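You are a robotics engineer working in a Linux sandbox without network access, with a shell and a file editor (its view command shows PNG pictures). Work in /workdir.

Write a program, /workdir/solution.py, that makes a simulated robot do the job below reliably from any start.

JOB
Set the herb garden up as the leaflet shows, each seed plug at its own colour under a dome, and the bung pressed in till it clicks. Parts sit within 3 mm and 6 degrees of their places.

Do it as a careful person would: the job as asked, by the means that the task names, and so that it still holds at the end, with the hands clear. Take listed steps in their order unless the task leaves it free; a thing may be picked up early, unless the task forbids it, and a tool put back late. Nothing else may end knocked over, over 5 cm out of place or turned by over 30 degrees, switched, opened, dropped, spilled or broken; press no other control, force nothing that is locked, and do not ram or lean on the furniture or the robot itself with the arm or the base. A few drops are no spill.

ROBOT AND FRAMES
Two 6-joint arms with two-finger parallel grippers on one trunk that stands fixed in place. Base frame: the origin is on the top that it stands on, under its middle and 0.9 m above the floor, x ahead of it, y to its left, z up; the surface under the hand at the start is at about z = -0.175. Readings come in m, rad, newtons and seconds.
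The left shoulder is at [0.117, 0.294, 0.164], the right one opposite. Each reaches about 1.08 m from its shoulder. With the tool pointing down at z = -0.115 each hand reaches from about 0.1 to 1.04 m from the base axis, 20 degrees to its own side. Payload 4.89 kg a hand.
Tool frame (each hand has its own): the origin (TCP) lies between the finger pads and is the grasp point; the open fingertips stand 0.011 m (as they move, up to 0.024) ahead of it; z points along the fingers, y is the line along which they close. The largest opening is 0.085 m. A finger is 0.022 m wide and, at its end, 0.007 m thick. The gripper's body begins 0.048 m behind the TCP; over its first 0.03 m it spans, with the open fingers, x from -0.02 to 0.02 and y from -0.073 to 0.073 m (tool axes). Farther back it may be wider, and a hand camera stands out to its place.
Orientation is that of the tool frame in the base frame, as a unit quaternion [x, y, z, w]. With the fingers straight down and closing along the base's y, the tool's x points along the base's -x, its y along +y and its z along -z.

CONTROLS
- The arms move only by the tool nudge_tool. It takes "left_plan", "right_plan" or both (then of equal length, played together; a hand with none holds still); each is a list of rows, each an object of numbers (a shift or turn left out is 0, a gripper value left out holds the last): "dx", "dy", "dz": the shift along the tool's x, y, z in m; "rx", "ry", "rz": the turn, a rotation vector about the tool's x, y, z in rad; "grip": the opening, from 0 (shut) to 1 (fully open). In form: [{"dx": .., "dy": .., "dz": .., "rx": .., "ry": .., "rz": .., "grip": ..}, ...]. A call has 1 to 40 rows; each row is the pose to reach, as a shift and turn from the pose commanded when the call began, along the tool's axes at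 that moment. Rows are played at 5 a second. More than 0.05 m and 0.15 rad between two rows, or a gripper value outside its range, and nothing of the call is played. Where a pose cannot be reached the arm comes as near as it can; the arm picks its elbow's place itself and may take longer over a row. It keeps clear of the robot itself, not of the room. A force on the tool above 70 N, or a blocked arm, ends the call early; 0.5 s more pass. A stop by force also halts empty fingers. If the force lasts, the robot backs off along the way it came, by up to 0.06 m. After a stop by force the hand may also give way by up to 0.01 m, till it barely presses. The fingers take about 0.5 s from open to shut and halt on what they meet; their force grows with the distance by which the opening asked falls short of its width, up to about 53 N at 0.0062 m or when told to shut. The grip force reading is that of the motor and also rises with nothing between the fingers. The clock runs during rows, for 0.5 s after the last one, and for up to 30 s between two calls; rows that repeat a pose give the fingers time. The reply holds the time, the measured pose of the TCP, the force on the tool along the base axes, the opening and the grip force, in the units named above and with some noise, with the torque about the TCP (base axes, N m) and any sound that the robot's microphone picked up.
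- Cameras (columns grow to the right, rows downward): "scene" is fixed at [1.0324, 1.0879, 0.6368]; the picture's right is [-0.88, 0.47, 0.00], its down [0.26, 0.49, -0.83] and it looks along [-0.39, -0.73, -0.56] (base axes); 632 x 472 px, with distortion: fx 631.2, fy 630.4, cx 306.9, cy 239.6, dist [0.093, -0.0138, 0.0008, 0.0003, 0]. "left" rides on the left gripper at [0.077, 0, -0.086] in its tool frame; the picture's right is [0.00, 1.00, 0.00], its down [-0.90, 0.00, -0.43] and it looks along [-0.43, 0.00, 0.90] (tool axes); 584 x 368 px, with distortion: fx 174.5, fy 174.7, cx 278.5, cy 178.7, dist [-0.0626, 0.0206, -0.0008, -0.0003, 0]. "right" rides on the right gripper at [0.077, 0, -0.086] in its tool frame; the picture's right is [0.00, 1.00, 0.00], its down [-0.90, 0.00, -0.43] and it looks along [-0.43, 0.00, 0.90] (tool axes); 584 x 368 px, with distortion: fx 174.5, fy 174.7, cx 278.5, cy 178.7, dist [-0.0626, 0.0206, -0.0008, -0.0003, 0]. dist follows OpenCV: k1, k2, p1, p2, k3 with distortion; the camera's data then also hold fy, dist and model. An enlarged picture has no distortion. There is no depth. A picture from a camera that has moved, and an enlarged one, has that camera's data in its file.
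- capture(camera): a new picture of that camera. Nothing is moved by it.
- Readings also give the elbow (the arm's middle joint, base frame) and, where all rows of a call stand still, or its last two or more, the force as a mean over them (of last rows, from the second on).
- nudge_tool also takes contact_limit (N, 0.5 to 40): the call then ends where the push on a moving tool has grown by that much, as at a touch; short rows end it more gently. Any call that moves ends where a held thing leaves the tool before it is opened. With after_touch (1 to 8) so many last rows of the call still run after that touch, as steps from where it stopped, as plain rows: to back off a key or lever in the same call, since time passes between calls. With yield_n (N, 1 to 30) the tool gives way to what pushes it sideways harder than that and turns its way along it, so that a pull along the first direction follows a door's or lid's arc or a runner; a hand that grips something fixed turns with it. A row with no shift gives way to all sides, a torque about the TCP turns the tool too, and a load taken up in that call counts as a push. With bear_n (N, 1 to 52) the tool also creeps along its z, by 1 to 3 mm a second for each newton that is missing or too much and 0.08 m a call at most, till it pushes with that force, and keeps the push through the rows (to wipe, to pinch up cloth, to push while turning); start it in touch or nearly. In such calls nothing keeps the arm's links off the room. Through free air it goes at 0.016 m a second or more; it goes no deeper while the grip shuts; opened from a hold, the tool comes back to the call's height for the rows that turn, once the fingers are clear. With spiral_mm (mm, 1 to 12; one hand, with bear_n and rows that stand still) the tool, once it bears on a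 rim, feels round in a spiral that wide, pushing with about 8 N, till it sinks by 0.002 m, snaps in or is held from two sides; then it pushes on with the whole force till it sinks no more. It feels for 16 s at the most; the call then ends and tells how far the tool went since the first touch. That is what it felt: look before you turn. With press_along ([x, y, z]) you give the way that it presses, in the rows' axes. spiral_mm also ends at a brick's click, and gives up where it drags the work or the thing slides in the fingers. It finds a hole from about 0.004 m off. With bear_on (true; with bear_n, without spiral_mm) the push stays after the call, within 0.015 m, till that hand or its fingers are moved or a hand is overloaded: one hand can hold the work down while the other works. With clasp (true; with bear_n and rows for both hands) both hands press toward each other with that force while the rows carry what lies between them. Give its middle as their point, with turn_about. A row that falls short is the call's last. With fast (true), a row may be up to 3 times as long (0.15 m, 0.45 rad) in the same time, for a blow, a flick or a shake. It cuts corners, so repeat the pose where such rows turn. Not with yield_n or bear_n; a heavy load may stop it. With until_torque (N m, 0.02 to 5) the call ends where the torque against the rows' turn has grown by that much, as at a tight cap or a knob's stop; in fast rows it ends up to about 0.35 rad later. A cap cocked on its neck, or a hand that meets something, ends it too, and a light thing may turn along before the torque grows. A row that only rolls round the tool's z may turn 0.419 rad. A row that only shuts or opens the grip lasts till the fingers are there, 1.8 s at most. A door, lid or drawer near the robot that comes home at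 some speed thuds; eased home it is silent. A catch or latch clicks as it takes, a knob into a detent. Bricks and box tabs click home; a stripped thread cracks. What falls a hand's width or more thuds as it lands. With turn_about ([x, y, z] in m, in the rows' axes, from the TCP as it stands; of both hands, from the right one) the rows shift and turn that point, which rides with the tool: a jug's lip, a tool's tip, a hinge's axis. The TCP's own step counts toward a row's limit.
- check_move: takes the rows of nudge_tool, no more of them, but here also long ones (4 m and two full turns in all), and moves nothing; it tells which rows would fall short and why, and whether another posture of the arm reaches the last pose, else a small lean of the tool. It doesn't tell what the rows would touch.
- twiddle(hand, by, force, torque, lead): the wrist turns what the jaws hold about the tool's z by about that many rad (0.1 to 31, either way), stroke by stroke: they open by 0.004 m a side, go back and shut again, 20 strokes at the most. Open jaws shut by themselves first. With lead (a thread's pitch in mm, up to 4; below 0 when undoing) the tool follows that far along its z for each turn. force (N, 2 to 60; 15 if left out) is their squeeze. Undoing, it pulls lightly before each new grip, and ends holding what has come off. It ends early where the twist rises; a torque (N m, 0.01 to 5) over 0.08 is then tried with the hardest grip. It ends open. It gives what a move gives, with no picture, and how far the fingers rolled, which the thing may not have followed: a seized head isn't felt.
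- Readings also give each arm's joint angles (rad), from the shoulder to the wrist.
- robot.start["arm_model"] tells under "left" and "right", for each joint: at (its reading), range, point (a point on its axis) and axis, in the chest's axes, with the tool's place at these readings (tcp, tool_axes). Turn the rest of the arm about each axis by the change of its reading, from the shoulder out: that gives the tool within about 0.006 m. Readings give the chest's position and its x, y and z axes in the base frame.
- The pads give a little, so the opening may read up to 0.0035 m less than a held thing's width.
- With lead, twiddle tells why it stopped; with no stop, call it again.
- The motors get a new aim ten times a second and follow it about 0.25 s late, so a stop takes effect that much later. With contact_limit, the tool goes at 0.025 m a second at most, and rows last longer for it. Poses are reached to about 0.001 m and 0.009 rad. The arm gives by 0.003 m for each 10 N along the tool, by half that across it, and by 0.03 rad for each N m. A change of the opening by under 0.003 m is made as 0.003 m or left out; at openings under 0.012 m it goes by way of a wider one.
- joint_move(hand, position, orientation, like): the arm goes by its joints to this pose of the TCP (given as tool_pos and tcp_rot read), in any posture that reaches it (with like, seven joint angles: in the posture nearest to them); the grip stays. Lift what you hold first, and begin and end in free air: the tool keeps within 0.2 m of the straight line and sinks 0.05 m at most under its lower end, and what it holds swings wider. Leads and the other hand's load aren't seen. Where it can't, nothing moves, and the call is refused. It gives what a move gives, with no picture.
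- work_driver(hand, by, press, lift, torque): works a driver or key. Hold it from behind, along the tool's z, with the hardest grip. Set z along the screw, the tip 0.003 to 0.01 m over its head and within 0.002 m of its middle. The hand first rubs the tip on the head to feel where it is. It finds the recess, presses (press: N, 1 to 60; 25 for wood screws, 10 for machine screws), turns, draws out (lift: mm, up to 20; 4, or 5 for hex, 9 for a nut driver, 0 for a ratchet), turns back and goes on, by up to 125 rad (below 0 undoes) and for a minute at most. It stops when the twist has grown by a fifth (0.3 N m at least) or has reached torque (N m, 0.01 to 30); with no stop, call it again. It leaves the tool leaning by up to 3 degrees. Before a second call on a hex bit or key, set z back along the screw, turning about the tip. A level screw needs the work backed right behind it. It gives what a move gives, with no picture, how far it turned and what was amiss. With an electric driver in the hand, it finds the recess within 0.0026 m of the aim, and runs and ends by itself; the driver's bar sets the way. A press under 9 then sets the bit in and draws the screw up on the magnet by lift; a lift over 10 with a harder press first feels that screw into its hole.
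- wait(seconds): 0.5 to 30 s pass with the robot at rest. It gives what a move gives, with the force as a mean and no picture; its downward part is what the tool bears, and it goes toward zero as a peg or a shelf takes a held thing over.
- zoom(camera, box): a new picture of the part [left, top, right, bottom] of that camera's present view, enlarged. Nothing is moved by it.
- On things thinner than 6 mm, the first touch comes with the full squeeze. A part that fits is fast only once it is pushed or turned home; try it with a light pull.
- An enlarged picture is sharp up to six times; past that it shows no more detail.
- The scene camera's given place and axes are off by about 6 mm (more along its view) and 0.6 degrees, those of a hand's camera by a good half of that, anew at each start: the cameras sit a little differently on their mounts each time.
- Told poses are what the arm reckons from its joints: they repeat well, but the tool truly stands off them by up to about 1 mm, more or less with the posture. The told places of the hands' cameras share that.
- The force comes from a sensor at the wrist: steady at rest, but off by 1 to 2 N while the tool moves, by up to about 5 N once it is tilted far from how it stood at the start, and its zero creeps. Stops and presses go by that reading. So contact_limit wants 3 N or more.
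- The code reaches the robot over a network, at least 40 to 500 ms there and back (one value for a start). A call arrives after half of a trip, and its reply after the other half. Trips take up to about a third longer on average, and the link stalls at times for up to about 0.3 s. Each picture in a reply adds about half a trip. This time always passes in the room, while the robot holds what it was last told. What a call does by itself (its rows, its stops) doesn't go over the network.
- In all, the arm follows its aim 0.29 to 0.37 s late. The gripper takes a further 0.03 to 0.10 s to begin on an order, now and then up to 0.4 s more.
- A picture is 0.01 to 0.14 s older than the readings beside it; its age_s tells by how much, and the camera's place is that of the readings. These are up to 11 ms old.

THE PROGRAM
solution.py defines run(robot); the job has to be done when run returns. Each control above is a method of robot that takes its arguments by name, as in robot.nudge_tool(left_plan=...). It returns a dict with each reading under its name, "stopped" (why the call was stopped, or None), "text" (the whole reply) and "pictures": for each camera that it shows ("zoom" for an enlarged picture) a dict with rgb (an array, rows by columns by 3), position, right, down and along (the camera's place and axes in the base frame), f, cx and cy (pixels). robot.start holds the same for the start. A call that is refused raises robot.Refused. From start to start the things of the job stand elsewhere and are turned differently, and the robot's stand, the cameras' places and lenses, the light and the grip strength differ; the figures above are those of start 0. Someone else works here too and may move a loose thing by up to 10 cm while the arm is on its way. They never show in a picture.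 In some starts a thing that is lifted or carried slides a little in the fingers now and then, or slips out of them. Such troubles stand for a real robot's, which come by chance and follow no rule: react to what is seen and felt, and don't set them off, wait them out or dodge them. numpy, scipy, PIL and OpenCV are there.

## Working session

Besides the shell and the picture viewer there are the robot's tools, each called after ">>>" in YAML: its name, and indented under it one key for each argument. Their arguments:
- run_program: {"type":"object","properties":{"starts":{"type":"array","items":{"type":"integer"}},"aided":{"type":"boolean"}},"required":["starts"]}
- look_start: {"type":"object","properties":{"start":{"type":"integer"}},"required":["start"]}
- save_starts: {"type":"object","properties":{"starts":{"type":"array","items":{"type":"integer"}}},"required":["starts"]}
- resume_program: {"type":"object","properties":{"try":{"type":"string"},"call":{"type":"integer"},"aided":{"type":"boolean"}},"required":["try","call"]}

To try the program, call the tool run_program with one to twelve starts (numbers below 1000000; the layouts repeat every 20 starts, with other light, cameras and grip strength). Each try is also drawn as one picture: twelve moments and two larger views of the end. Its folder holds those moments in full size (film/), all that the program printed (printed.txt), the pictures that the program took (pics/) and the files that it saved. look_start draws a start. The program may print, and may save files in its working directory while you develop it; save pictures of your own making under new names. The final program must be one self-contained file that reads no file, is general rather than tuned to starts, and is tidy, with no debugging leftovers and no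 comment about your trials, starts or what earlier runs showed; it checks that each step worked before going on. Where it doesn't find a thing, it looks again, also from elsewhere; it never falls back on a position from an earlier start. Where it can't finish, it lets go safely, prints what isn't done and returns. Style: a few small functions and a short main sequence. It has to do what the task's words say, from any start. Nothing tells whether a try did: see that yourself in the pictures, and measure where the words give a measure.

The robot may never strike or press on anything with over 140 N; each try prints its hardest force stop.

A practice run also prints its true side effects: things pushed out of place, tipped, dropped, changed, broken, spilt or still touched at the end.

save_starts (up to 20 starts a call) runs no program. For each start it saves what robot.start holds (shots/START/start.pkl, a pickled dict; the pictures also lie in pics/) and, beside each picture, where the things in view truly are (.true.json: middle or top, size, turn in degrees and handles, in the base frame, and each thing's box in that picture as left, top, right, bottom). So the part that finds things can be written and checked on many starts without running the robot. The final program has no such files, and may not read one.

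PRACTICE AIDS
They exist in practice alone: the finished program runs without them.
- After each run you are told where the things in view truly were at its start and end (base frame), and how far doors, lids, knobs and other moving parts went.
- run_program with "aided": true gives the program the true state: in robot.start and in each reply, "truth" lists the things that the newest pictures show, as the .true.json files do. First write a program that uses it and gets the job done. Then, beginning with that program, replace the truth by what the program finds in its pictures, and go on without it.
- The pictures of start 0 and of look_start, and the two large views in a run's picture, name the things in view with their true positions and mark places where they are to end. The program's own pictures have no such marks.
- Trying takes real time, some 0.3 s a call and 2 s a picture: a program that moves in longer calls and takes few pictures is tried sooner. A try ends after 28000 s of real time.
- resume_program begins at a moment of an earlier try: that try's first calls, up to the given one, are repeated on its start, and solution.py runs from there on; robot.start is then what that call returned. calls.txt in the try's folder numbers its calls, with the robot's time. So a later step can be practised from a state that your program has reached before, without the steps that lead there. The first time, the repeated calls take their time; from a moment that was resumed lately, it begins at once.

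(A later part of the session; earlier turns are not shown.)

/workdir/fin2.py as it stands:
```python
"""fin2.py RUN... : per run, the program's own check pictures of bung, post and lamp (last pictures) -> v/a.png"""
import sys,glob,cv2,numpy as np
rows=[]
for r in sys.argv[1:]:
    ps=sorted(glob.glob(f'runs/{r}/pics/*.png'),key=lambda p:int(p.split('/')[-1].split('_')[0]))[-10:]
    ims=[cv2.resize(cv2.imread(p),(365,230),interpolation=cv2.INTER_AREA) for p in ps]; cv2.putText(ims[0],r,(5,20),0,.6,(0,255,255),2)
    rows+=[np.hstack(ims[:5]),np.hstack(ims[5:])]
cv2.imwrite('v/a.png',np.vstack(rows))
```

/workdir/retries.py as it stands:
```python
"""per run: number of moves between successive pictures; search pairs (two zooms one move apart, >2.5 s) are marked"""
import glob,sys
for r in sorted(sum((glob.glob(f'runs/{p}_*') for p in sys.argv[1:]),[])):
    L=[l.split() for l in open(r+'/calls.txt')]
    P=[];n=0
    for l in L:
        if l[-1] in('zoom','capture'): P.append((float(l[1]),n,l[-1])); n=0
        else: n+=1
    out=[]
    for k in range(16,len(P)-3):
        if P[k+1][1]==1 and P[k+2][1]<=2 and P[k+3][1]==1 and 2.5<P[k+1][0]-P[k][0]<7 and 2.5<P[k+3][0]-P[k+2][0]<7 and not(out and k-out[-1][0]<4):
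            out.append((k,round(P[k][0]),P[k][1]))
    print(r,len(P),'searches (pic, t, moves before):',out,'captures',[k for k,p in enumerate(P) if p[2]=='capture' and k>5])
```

View /workdir/v/a.png

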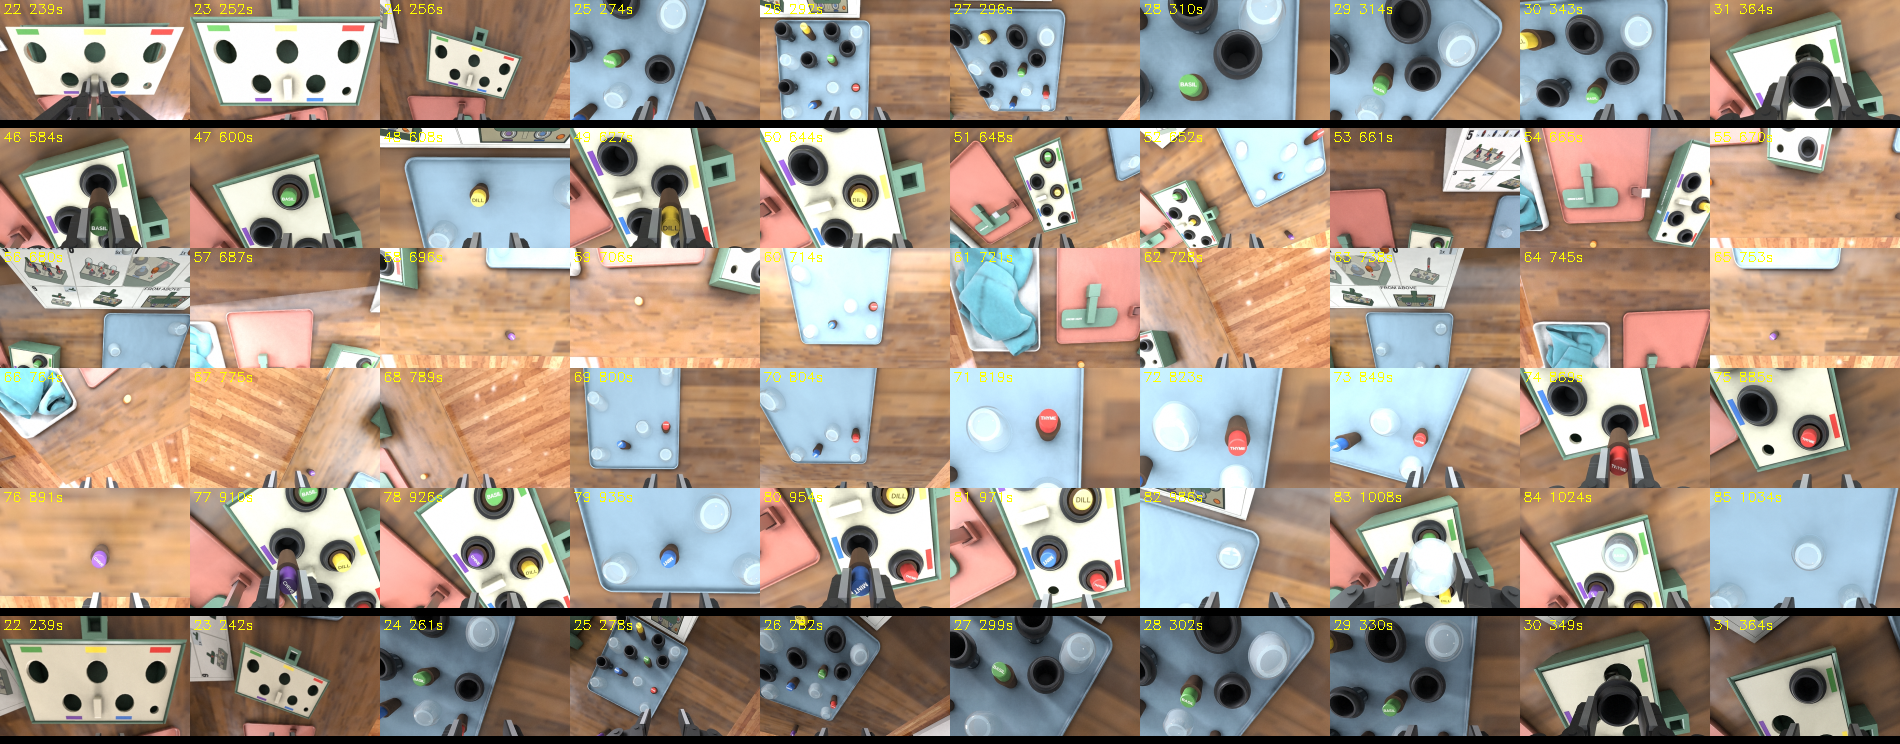

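>>> run_program:
  starts: [9302,9309,9312,9317]

```text
start 9302: the program ran to its end; ended at 1094 s after 518 calls; force stops 0; side effects: none; picture: runs/053_start9302/film.png
truly, at the start (base frame, m): herb garden tank middle [0.583, 0.003, -0.14], turned 94.0 degrees; little water pump middle [0.622, -0.181, -0.149], turned 91.0 degrees; planting deck middle [0.422, -0.285, -0.158], turned 91.0 degrees; black net cup middle [0.404, 0.209, -0.15], turned 90.0 degrees; basil seed plug middle [0.478, 0.337, -0.144], turned 90.0 degrees; clear sprouting dome middle [0.404, 0.401, -0.154], turned 90.0 degrees; black net cup middle [0.404, 0.337, -0.15], turned 90.0 degrees; chive seed plug middle [0.783, 0.289, -0.148], turned 100.0 degrees; clear sprouting dome middle [0.478, 0.209, -0.154], turned 90.0 degrees; black net cup middle [0.478, 0.273, -0.15], turned 90.0 degrees; dill seed plug middle [0.404, 0.273, -0.144], turned 90.0 degrees; clear sprouting dome middle [0.552, 0.337, -0.154], turned 90.0 degrees; black net cup middle [0.478, 0.401, -0.15], turned 90.0 degrees; mint seed plug middle [0.552, 0.273, -0.144], turned 90.0 degrees; clear sprouting dome middle [0.626, 0.209, -0.154], turned 90.0 degrees; black net cup middle [0.552, 0.209, -0.15], turned 90.0 degrees
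truly, at the end (base frame, m): herb garden tank middle [0.583, 0.003, -0.14], turned 94.0 degrees; planting deck middle [0.6, 0.004, -0.1], turned 94.0 degrees; black net cup middle [0.63, -0.04, -0.116], turned 81.0 degrees; basil seed plug middle [0.583, -0.09, -0.106], turned 63.0 degrees; clear sprouting dome middle [0.576, 0.001, -0.087], turned 48.0 degrees; black net cup middle [0.57, 0.093, -0.116], turned 18.0 degrees; chive seed plug middle [0.631, -0.041, -0.106], turned 73.0 degrees; clear sprouting dome middle [0.63, -0.041, -0.087], turned 35.0 degrees; black net cup middle [0.575, 0.002, -0.116], turned 64.0 degrees; dill seed plug middle [0.575, 0.002, -0.106], turned 64.0 degrees; clear sprouting dome middle [0.57, 0.093, -0.087], turned 64.0 degrees; black net cup middle [0.583, -0.09, -0.116], turned 17.0 degrees; mint seed plug middle [0.623, 0.051, -0.106], turned 64.0 degrees; clear sprouting dome middle [0.623, 0.05, -0.087], turned 19.0 degrees; black net cup middle [0.623, 0.051, -0.116], turned 81.0 degrees; thyme seed plug middle [0.57, 0.093, -0.106], turned 50.0 degrees

start 9309: the program ran to its end; ended at 1268 s after 527 calls; force stops 0; side effects: none; picture: runs/053_start9309/film.png
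truly, at the start (base frame, m): herb garden tank middle [0.525, 0.048, -0.14], turned 162.0 degrees; little water pump middle [0.623, -0.136, -0.149], turned 90.0 degrees; planting deck middle [0.422, -0.237, -0.158], turned 90.0 degrees; black net cup middle [0.404, 0.259, -0.15], turned 90.0 degrees; basil seed plug middle [0.478, 0.387, -0.144], turned 90.0 degrees; clear sprouting dome middle [0.404, 0.451, -0.154], turned 90.0 degrees; black net cup middle [0.404, 0.387, -0.15], turned 90.0 degrees; chive seed plug middle [0.811, 0.306, -0.148], turned 131.0 degrees; clear sprouting dome middle [0.478, 0.259, -0.154], turned 90.0 degrees; black net cup middle [0.478, 0.323, -0.15], turned 90.0 degrees; dill seed plug middle [0.404, 0.323, -0.144], turned 90.0 degrees; clear sprouting dome middle [0.552, 0.387, -0.154], turned 90.0 degrees; black net cup middle [0.478, 0.451, -0.15], turned 90.0 degrees; mint seed plug middle [0.594, 0.332, -0.144], turned -36.0 degrees; clear sprouting dome middle [0.626, 0.259, -0.154], turned 90.0 degrees; black net cup middle [0.552, 0.259, -0.15], turned 90.0 degrees
truly, at the end (base frame, m): herb garden tank middle [0.525, 0.048, -0.14], turned 162.0 degrees; little water pump middle [0.587, 0.045, -0.141], turned 72.0 degrees; planting deck middle [0.532, 0.064, -0.1], turned 162.0 degrees; black net cup middle [0.584, 0.075, -0.116], turned 71.0 degrees; basil seed plug middle [0.612, 0.012, -0.106], turned 56.0 degrees; clear sprouting dome middle [0.525, 0.041, -0.087], turned -1.0 degrees; black net cup middle [0.611, 0.013, -0.116], turned 55.0 degrees; chive seed plug middle [0.584, 0.074, -0.106], turned 112.0 degrees; clear sprouting dome middle [0.584, 0.075, -0.087], turned 71.0 degrees; black net cup middle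 [0.525, 0.041, -0.116], turned 72.0 degrees; dill seed plug middle [0.526, 0.041, -0.106], turned 72.0 degrees; clear sprouting dome middle [0.498, 0.102, -0.087], turned 56.0 degrees; black net cup middle [0.497, 0.103, -0.116], turned 43.0 degrees; mint seed plug middle [0.497, 0.103, -0.106], turned -55.0 degrees; clear sprouting dome middle [0.439, 0.07, -0.087], turned 57.0 degrees; black net cup middle [0.437, 0.07, -0.116], turned 57.0 degrees

start 9312: the program ran to its end; ended at 1079 s after 516 calls; force stops 0; side effects: none; picture: runs/053_start9312/film.png
truly, at the start (base frame, m): herb garden tank middle [0.552, 0.016, -0.14], turned -21.0 degrees; little water pump middle [0.629, -0.212, -0.149], turned 85.0 degrees; planting deck middle [0.419, -0.293, -0.158], turned 85.0 degrees; black net cup middle [0.404, 0.209, -0.15], turned 90.0 degrees; basil seed plug middle [0.478, 0.337, -0.144], turned 90.0 degrees; clear sprouting dome middle [0.404, 0.401, -0.154], turned 90.0 degrees; black net cup middle [0.404, 0.337, -0.15], turned 90.0 degrees; chive seed plug middle [0.762, 0.248, -0.148], turned -12.0 degrees; clear sprouting dome middle [0.478, 0.209, -0.154], turned 90.0 degrees; black net cup middle [0.478, 0.273, -0.15], turned 90.0 degrees; dill seed plug middle [0.404, 0.273, -0.144], turned 90.0 degrees; clear sprouting dome middle [0.552, 0.337, -0.154], turned 90.0 degrees; black net cup middle [0.478, 0.401, -0.15], turned 90.0 degrees; mint seed plug middle [0.587, 0.279, -0.144], turned 75.0 degrees; clear sprouting dome middle [0.626, 0.209, -0.154], turned 90.0 degrees; black net cup middle [0.552, 0.209, -0.15], turned 90.0 degrees
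truly, at the end (base frame, m): herb garden tank middle [0.552, 0.016, -0.14], turned -21.0 degrees; little water pump middle [0.489, 0.022, -0.141], turned 79.0 degrees; planting deck middle [0.545, 0.0, -0.1], turned -21.0 degrees; black net cup middle [0.493, -0.008, -0.116], turned 70.0 degrees; basil seed plug middle [0.468, 0.055, -0.106], turned 69.0 degrees; clear sprouting dome middle [0.555, 0.021, -0.087], turned 8.0 degrees; black net cup middle [0.555, 0.022, -0.116], turned 52.0 degrees; chive seed plug middle [0.494, -0.008, -0.106], turned -49.0 degrees; clear sprouting dome middle [0.641, -0.013, -0.087], turned 84.0 degrees; black net cup middle [0.64, -0.013, -0.116], turned 69.0 degrees; dill seed plug middle [0.555, 0.022, -0.106], turned 69.0 degrees; clear sprouting dome middle [0.493, -0.008, -0.087], turned 54.0 degrees; black net cup middle [0.469, 0.055, -0.116], turned 51.0 degrees; mint seed plug middle [0.58, -0.043, -0.106], turned 38.0 degrees; clear sprouting dome middle [0.579, -0.043, -0.087], turned 69.0 degrees; black net cup middle [0.579, -0.043, -0.116], turned 69.0 degrees

start 9317: the program ran to its end; ended at 1182 s after 540 calls; force stops 0; side effects: none; picture: runs/053_start9317/film.png
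truly, at the start (base frame, m): herb garden tank middle [0.571, 0.154, -0.14], turned -72.0 degrees; little water pump middle [0.637, -0.044, -0.149], turned 90.0 degrees; planting deck middle [0.435, -0.146, -0.158], turned 90.0 degrees; black net cup middle [0.404, 0.359, -0.15], turned 90.0 degrees; basil seed plug middle [0.478, 0.487, -0.144], turned 90.0 degrees; clear sprouting dome middle [0.404, 0.551, -0.154], turned 90.0 degrees; black net cup middle [0.404, 0.487, -0.15], turned 90.0 degrees; chive seed plug middle [0.717, 0.468, -0.148], turned -153.0 degrees; clear sprouting dome middle [0.478, 0.359, -0.154], turned 90.0 degrees; black net cup middle [0.478, 0.423, -0.15], turned 90.0 degrees; dill seed plug middle [0.404, 0.423, -0.144], turned 90.0 degrees; clear sprouting dome middle [0.552, 0.487, -0.154], turned 90.0 degrees; black net cup middle [0.478, 0.551, -0.15], turned 90.0 degrees; mint seed plug middle [0.56, 0.411, -0.144], turned -93.0 degrees; clear sprouting dome middle [0.626, 0.359, -0.154], turned 90.0 degrees; black net cup middle [0.552, 0.359, -0.15], turned 90.0 degrees
truly, at the end (base frame, m): herb garden tank middle [0.571, 0.154, -0.14], turned -72.0 degrees; little water pump middle [0.536, 0.206, -0.141], turned -172.0 degrees; planting deck middle [0.555, 0.148, -0.1], turned -72.0 degrees; black net cup middle [0.545, 0.097, -0.116], turned 61.0 degrees; basil seed plug middle [0.55, 0.244, -0.106], turned 63.0 degrees; clear sprouting dome middle [0.515, 0.184, -0.087], turned -13.0 degrees; black net cup middle [0.515, 0.184, -0.116], turned 49.0 degrees; chive seed plug middle [0.516, 0.184, -0.106], turned -180.0 degrees; clear sprouting dome middle [0.606, 0.069, -0.087], turned 48.0 degrees; black net cup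 middle [0.55, 0.244, -0.116], turned 31.0 degrees; dill seed plug middle [0.577, 0.156, -0.106], turned 49.0 degrees; clear sprouting dome middle [0.55, 0.245, -0.087], turned 63.0 degrees; black net cup middle [0.606, 0.069, -0.116], turned 20.0 degrees; mint seed plug middle [0.544, 0.098, -0.106], turned -120.0 degrees; clear sprouting dome middle [0.545, 0.097, -0.087], turned 2.0 degrees; black net cup middle [0.577, 0.156, -0.116], turned 48.0 degrees
```

```bash
cd /workdir; cat runs/053_*/printed.txt; python3 retries.py 053; python3 fin2.py $(cd runs; ls -d 053_*)
```

```text
runs/053_start9302 81 searches (pic, t, moves before): [(16, 165, 1)] captures []
runs/053_start9309 82 searches (pic, t, moves before): [] captures []
runs/053_start9312 78 searches (pic, t, moves before): [] captures []
runs/053_start9317 84 searches (pic, t, moves before): [] captures [6, 7, 8, 9, 10, 11]
```

View /workdir/v/a.png

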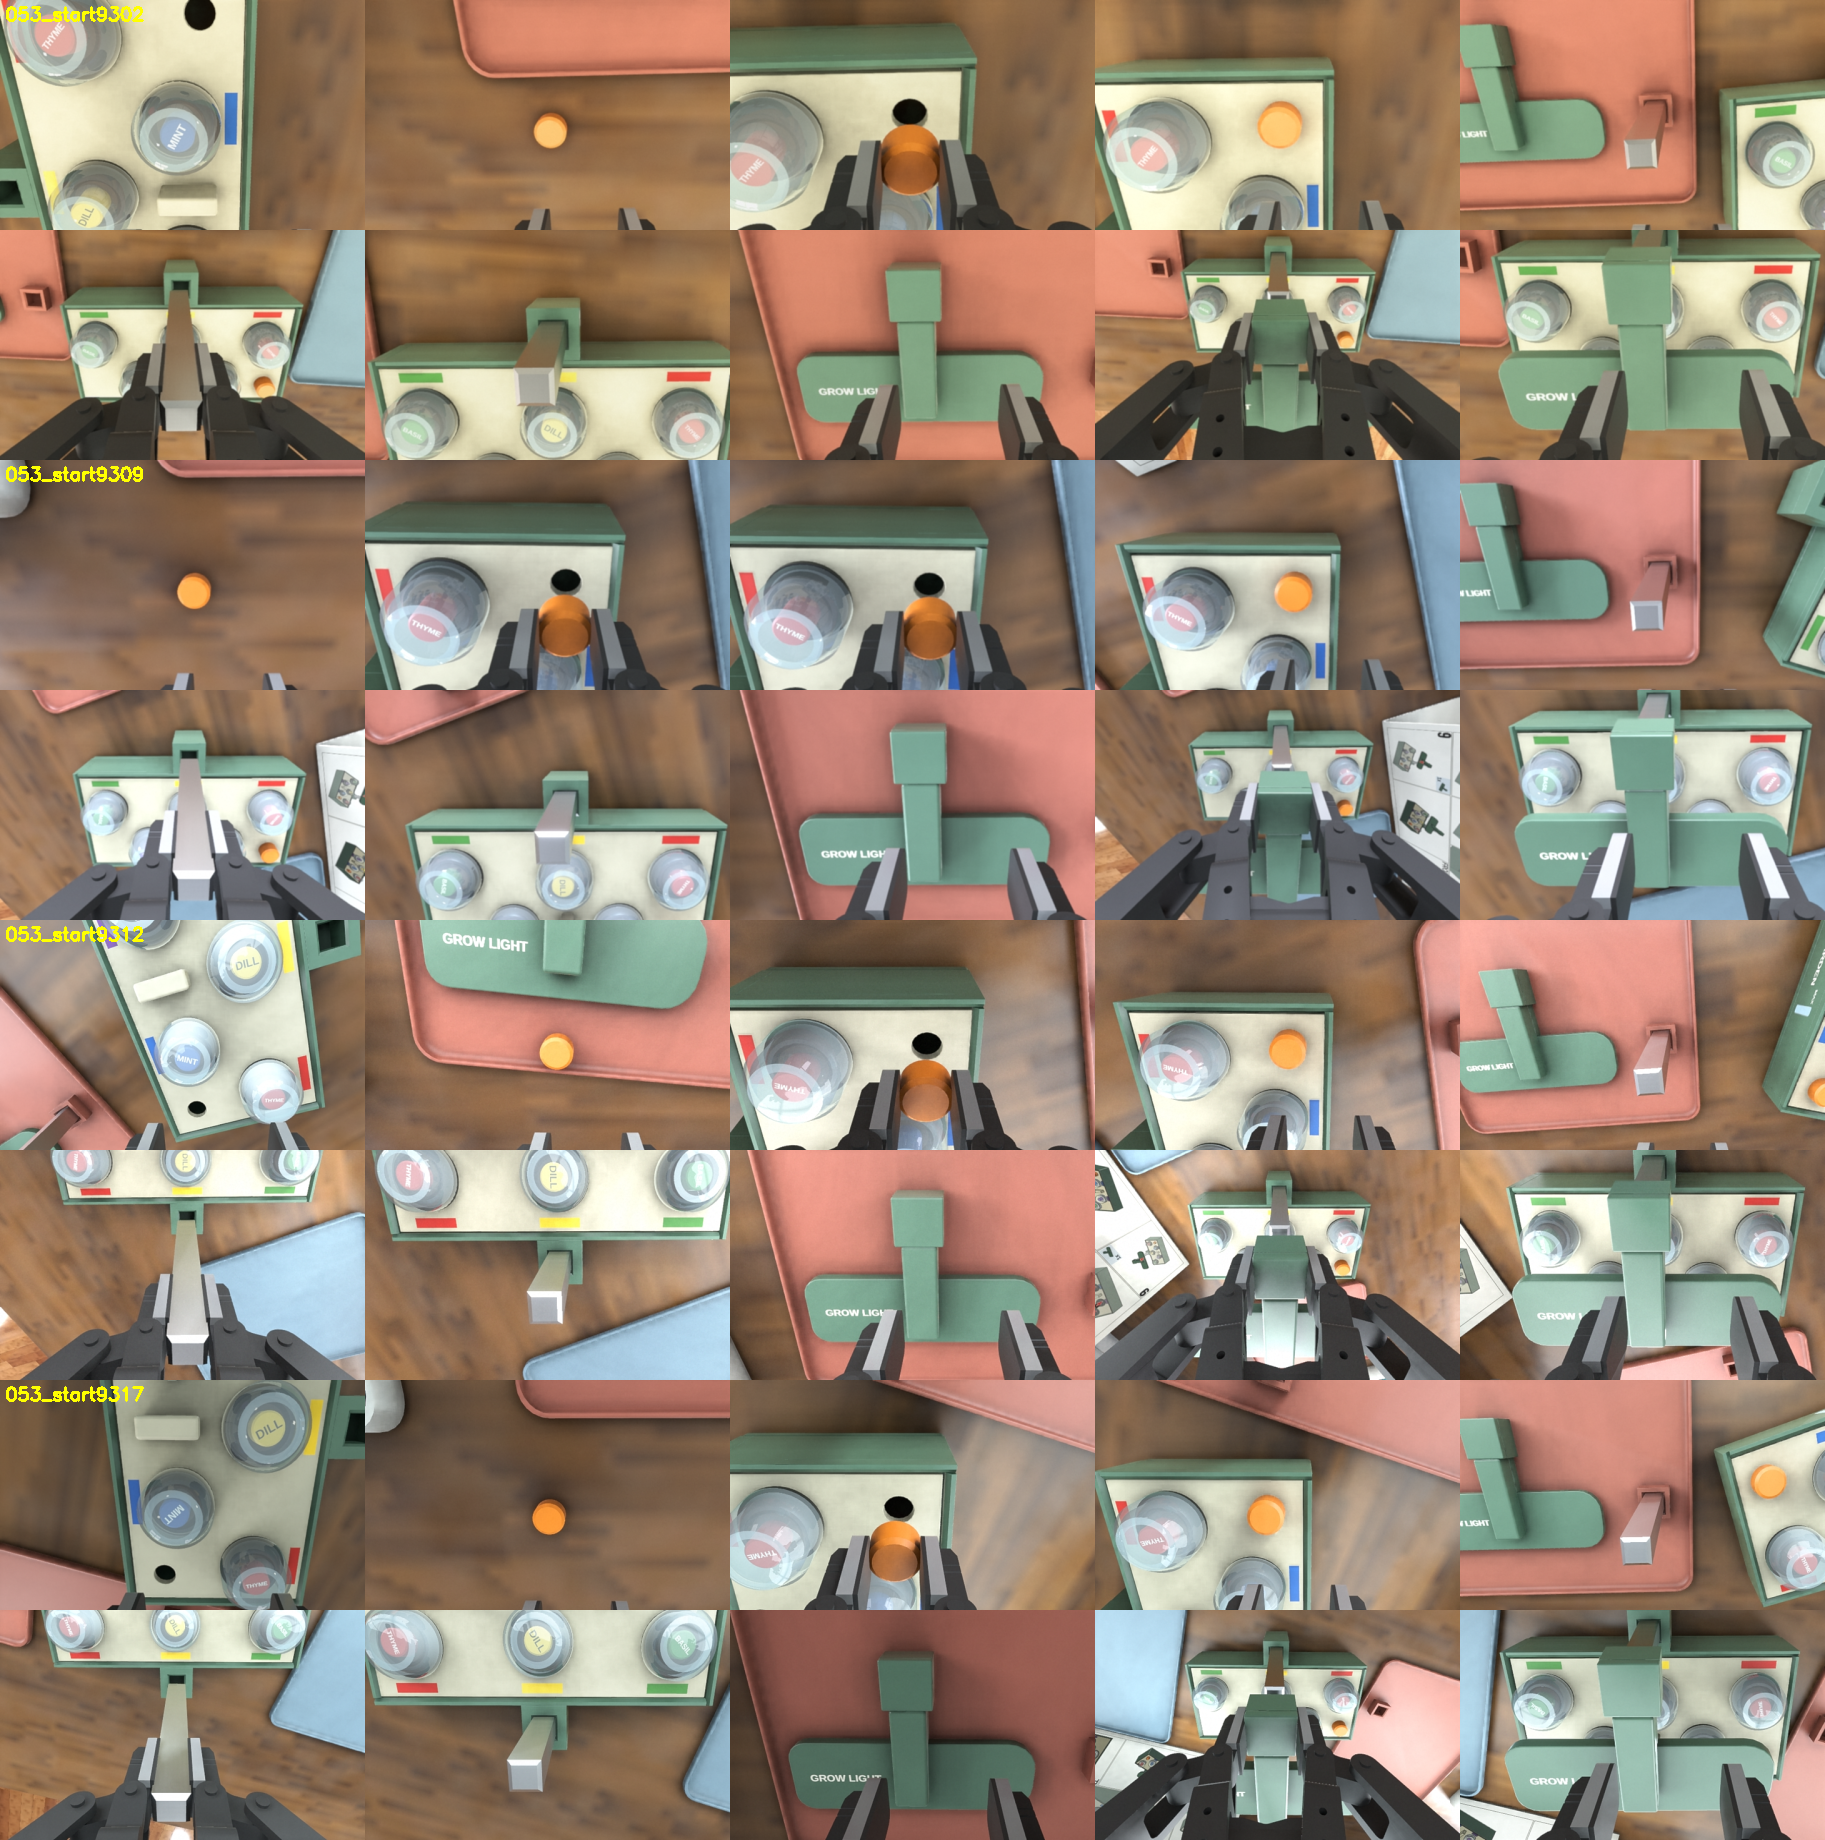

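>>> run_program:
  starts: [9403,9404,9406,9410]

```text
start 9403: the program ran to its end; ended at 1126 s after 527 calls; force stops 0; side effects: none; picture: runs/054_start9403/film.png
truly, at the start (base frame, m): herb garden tank middle [0.574, 0.021, -0.14], turned 4.0 degrees; little water pump middle [0.629, -0.142, -0.149], turned 88.0 degrees; planting deck middle [0.424, -0.236, -0.158], turned 88.0 degrees; black net cup middle [0.404, 0.259, -0.15], turned 90.0 degrees; basil seed plug middle [0.478, 0.387, -0.144], turned 90.0 degrees; clear sprouting dome middle [0.404, 0.451, -0.154], turned 90.0 degrees; black net cup middle [0.404, 0.387, -0.15], turned 90.0 degrees; chive seed plug middle [0.613, 0.361, -0.144], turned 29.0 degrees; clear sprouting dome middle [0.478, 0.259, -0.154], turned 90.0 degrees; black net cup middle [0.478, 0.323, -0.15], turned 90.0 degrees; dill seed plug middle [0.404, 0.323, -0.144], turned 90.0 degrees; clear sprouting dome middle [0.552, 0.387, -0.154], turned 90.0 degrees; black net cup middle [0.478, 0.451, -0.15], turned 90.0 degrees; mint seed plug middle [0.552, 0.323, -0.144], turned 90.0 degrees; clear sprouting dome middle [0.626, 0.259, -0.154], turned 90.0 degrees; black net cup middle [0.552, 0.259, -0.15], turned 90.0 degrees
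truly, at the end (base frame, m): herb garden tank middle [0.574, 0.021, -0.14], turned 4.0 degrees; planting deck middle [0.575, 0.004, -0.1], turned 4.0 degrees; black net cup middle [0.665, 0.036, -0.116], turned 70.0 degrees; basil seed plug middle [0.483, 0.021, -0.106], turned 51.0 degrees; clear sprouting dome middle [0.482, 0.021, -0.087], turned 35.0 degrees; black net cup middle [0.483, 0.021, -0.116], turned 48.0 degrees; chive seed plug middle [0.53, -0.025, -0.106], turned -11.0 degrees; clear sprouting dome middle [0.623, -0.019, -0.087], turned 79.0 degrees; black net cup middle [0.624, -0.019, -0.116], turned 65.0 degrees; dill seed plug middle [0.574, 0.029, -0.106], turned 63.0 degrees; clear sprouting dome middle [0.573, 0.029, -0.087], turned 34.0 degrees; black net cup middle [0.573, 0.029, -0.116], turned 34.0 degrees; mint seed plug middle [0.623, -0.019, -0.106], turned 65.0 degrees; clear sprouting dome middle [0.666, 0.036, -0.087], turned 64.0 degrees; black net cup middle [0.531, -0.026, -0.116], turned 65.0 degrees; thyme seed plug middle [0.665, 0.036, -0.106], turned 49.0 degrees

start 9404: the program ran to its end; ended at 1247 s after 519 calls; force stops 0; side effects: none; picture: runs/054_start9404/film.png
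truly, at the start (base frame, m): herb garden tank middle [0.569, 0.087, -0.14], turned 163.0 degrees; little water pump middle [0.621, -0.141, -0.149], turned 90.0 degrees; planting deck middle [0.419, -0.241, -0.158], turned 90.0 degrees; black net cup middle [0.404, 0.259, -0.15], turned 90.0 degrees; basil seed plug middle [0.478, 0.387, -0.144], turned 90.0 degrees; clear sprouting dome middle [0.404, 0.451, -0.154], turned 90.0 degrees; black net cup middle [0.404, 0.387, -0.15], turned 90.0 degrees; chive seed plug middle [0.782, 0.292, -0.148], turned -6.0 degrees; clear sprouting dome middle [0.478, 0.259, -0.154], turned 90.0 degrees; black net cup middle [0.478, 0.323, -0.15], turned 90.0 degrees; dill seed plug middle [0.404, 0.323, -0.144], turned 90.0 degrees; clear sprouting dome middle [0.552, 0.387, -0.154], turned 90.0 degrees; black net cup middle [0.478, 0.451, -0.15], turned 90.0 degrees; mint seed plug middle [0.552, 0.323, -0.144], turned 90.0 degrees; clear sprouting dome middle [0.626, 0.259, -0.154], turned 90.0 degrees; black net cup middle [0.552, 0.259, -0.15], turned 90.0 degrees
truly, at the end (base frame, m): herb garden tank middle [0.569, 0.087, -0.14], turned 163.0 degrees; little water pump middle [0.632, 0.086, -0.141], turned -107.0 degrees; planting deck middle [0.575, 0.103, -0.1], turned 163.0 degrees; black net cup middle [0.539, 0.141, -0.116], turned 74.0 degrees; basil seed plug middle [0.657, 0.052, -0.106], turned 58.0 degrees; clear sprouting dome middle [0.657, 0.052, -0.087], turned 43.0 degrees; black net cup middle [0.657, 0.053, -0.116], turned 56.0 degrees; chive seed plug middle [0.627, 0.114, -0.106], turned -23.0 degrees; clear sprouting dome middle [0.481, 0.106, -0.087], turned 43.0 degrees; black net cup middle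 [0.481, 0.106, -0.116], turned 74.0 degrees; dill seed plug middle [0.569, 0.08, -0.106], turned 73.0 degrees; clear sprouting dome middle [0.626, 0.115, -0.087], turned 58.0 degrees; black net cup middle [0.569, 0.08, -0.116], turned 44.0 degrees; mint seed plug middle [0.539, 0.141, -0.106], turned 74.0 degrees; clear sprouting dome middle [0.539, 0.141, -0.087], turned 71.0 degrees; black net cup middle [0.627, 0.115, -0.116], turned 73.0 degrees

start 9406: the program ran to its end; ended at 1074 s after 516 calls; force stops 0; side effects: none; picture: runs/054_start9406/film.png
truly, at the start (base frame, m): herb garden tank middle [0.584, 0.032, -0.14], turned -165.0 degrees; little water pump middle [0.617, -0.164, -0.149], turned 94.0 degrees; planting deck middle [0.422, -0.277, -0.158], turned 94.0 degrees; black net cup middle [0.404, 0.259, -0.15], turned 90.0 degrees; basil seed plug middle [0.478, 0.387, -0.144], turned 90.0 degrees; clear sprouting dome middle [0.404, 0.451, -0.154], turned 90.0 degrees; black net cup middle [0.404, 0.387, -0.15], turned 90.0 degrees; chive seed plug middle [0.646, 0.388, -0.144], turned -99.0 degrees; clear sprouting dome middle [0.478, 0.259, -0.154], turned 90.0 degrees; black net cup middle [0.478, 0.323, -0.15], turned 90.0 degrees; dill seed plug middle [0.404, 0.323, -0.144], turned 90.0 degrees; clear sprouting dome middle [0.552, 0.387, -0.154], turned 90.0 degrees; black net cup middle [0.478, 0.451, -0.15], turned 90.0 degrees; mint seed plug middle [0.563, 0.326, -0.144], turned -151.0 degrees; clear sprouting dome middle [0.626, 0.259, -0.154], turned 90.0 degrees; black net cup middle [0.552, 0.259, -0.15], turned 90.0 degrees
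truly, at the end (base frame, m): herb garden tank middle [0.584, 0.032, -0.14], turned -165.0 degrees; little water pump middle [0.637, 0.063, -0.141], turned 169.0 degrees; planting deck middle [0.579, 0.048, -0.1], turned -165.0 degrees; black net cup middle [0.528, 0.062, -0.116], turned 61.0 degrees; basil seed plug middle [0.675, 0.049, -0.106], turned 62.0 degrees; clear sprouting dome middle [0.497, 0.001, -0.087], turned 49.0 degrees; black net cup middle [0.675, 0.049, -0.116], turned 61.0 degrees; chive seed plug middle [0.617, 0.086, -0.106], turned -129.0 degrees; clear sprouting dome middle [0.529, 0.062, -0.087], turned 91.0 degrees; black net cup middle [0.496, 0.001, -0.116], turned 75.0 degrees; dill seed plug middle [0.585, 0.026, -0.106], turned 60.0 degrees; clear sprouting dome middle [0.616, 0.086, -0.087], turned 90.0 degrees; black net cup middle [0.585, 0.025, -0.116], turned 35.0 degrees; mint seed plug middle [0.528, 0.062, -0.106], turned 179.0 degrees; clear sprouting dome middle [0.586, 0.025, -0.087], turned 61.0 degrees; black net cup middle [0.616, 0.086, -0.116], turned 75.0 degrees

start 9410: the program ran to its end; ended at 1320 s after 511 calls; force stops 0; side effects: none; picture: runs/054_start9410/film.png
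truly, at the start (base frame, m): herb garden tank middle [0.528, -0.051, -0.14], turned 149.0 degrees; little water pump middle [0.628, -0.264, -0.149], turned 86.0 degrees; planting deck middle [0.418, -0.348, -0.158], turned 86.0 degrees; black net cup middle [0.404, 0.159, -0.15], turned 90.0 degrees; basil seed plug middle [0.478, 0.287, -0.144], turned 90.0 degrees; clear sprouting dome middle [0.404, 0.351, -0.154], turned 90.0 degrees; black net cup middle [0.404, 0.287, -0.15], turned 90.0 degrees; chive seed plug middle [0.613, 0.261, -0.144], turned 5.0 degrees; clear sprouting dome middle [0.478, 0.159, -0.154], turned 90.0 degrees; black net cup middle [0.478, 0.223, -0.15], turned 90.0 degrees; dill seed plug middle [0.404, 0.223, -0.144], turned 90.0 degrees; clear sprouting dome middle [0.552, 0.287, -0.154], turned 90.0 degrees; black net cup middle [0.478, 0.351, -0.15], turned 90.0 degrees; mint seed plug middle [0.552, 0.223, -0.144], turned 90.0 degrees; clear sprouting dome middle [0.626, 0.159, -0.154], turned 90.0 degrees; black net cup middle [0.552, 0.159, -0.15], turned 90.0 degrees
truly, at the end (base frame, m): herb garden tank middle [0.528, -0.051, -0.14], turned 149.0 degrees; planting deck middle [0.536, -0.037, -0.1], turned 149.0 degrees; black net cup middle [0.51, 0.008, -0.116], turned 76.0 degrees; basil seed plug middle [0.603, -0.105, -0.106], turned 59.0 degrees; clear sprouting dome middle [0.604, -0.106, -0.087], turned 44.0 degrees; black net cup middle [0.523, -0.055, -0.116], turned 61.0 degrees; chive seed plug middle [0.59, -0.038, -0.106], turned -25.0 degrees; clear sprouting dome middle [0.59, -0.038, -0.087], turned 76.0 degrees; black net cup middle [0.444, -0.01, -0.116], turned 76.0 degrees; dill seed plug middle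 [0.524, -0.055, -0.106], turned 76.0 degrees; clear sprouting dome middle [0.51, 0.008, -0.087], turned 60.0 degrees; black net cup middle [0.603, -0.105, -0.116], turned 43.0 degrees; mint seed plug middle [0.51, 0.008, -0.106], turned 59.0 degrees; clear sprouting dome middle [0.445, -0.01, -0.087], turned 76.0 degrees; black net cup middle [0.59, -0.038, -0.116], turned 76.0 degrees; thyme seed plug middle [0.445, -0.01, -0.106], turned 45.0 degrees
```

```bash
cd /workdir; cat runs/054_*/printed.txt; python3 retries.py 054; python3 fin2.py $(cd runs; ls -d 054_*)
```

```text
runs/054_start9403 83 searches (pic, t, moves before): [] captures [65, 67]
runs/054_start9404 79 searches (pic, t, moves before): [] captures []
runs/054_start9406 79 searches (pic, t, moves before): [] captures []
runs/054_start9410 79 searches (pic, t, moves before): [] captures []
```

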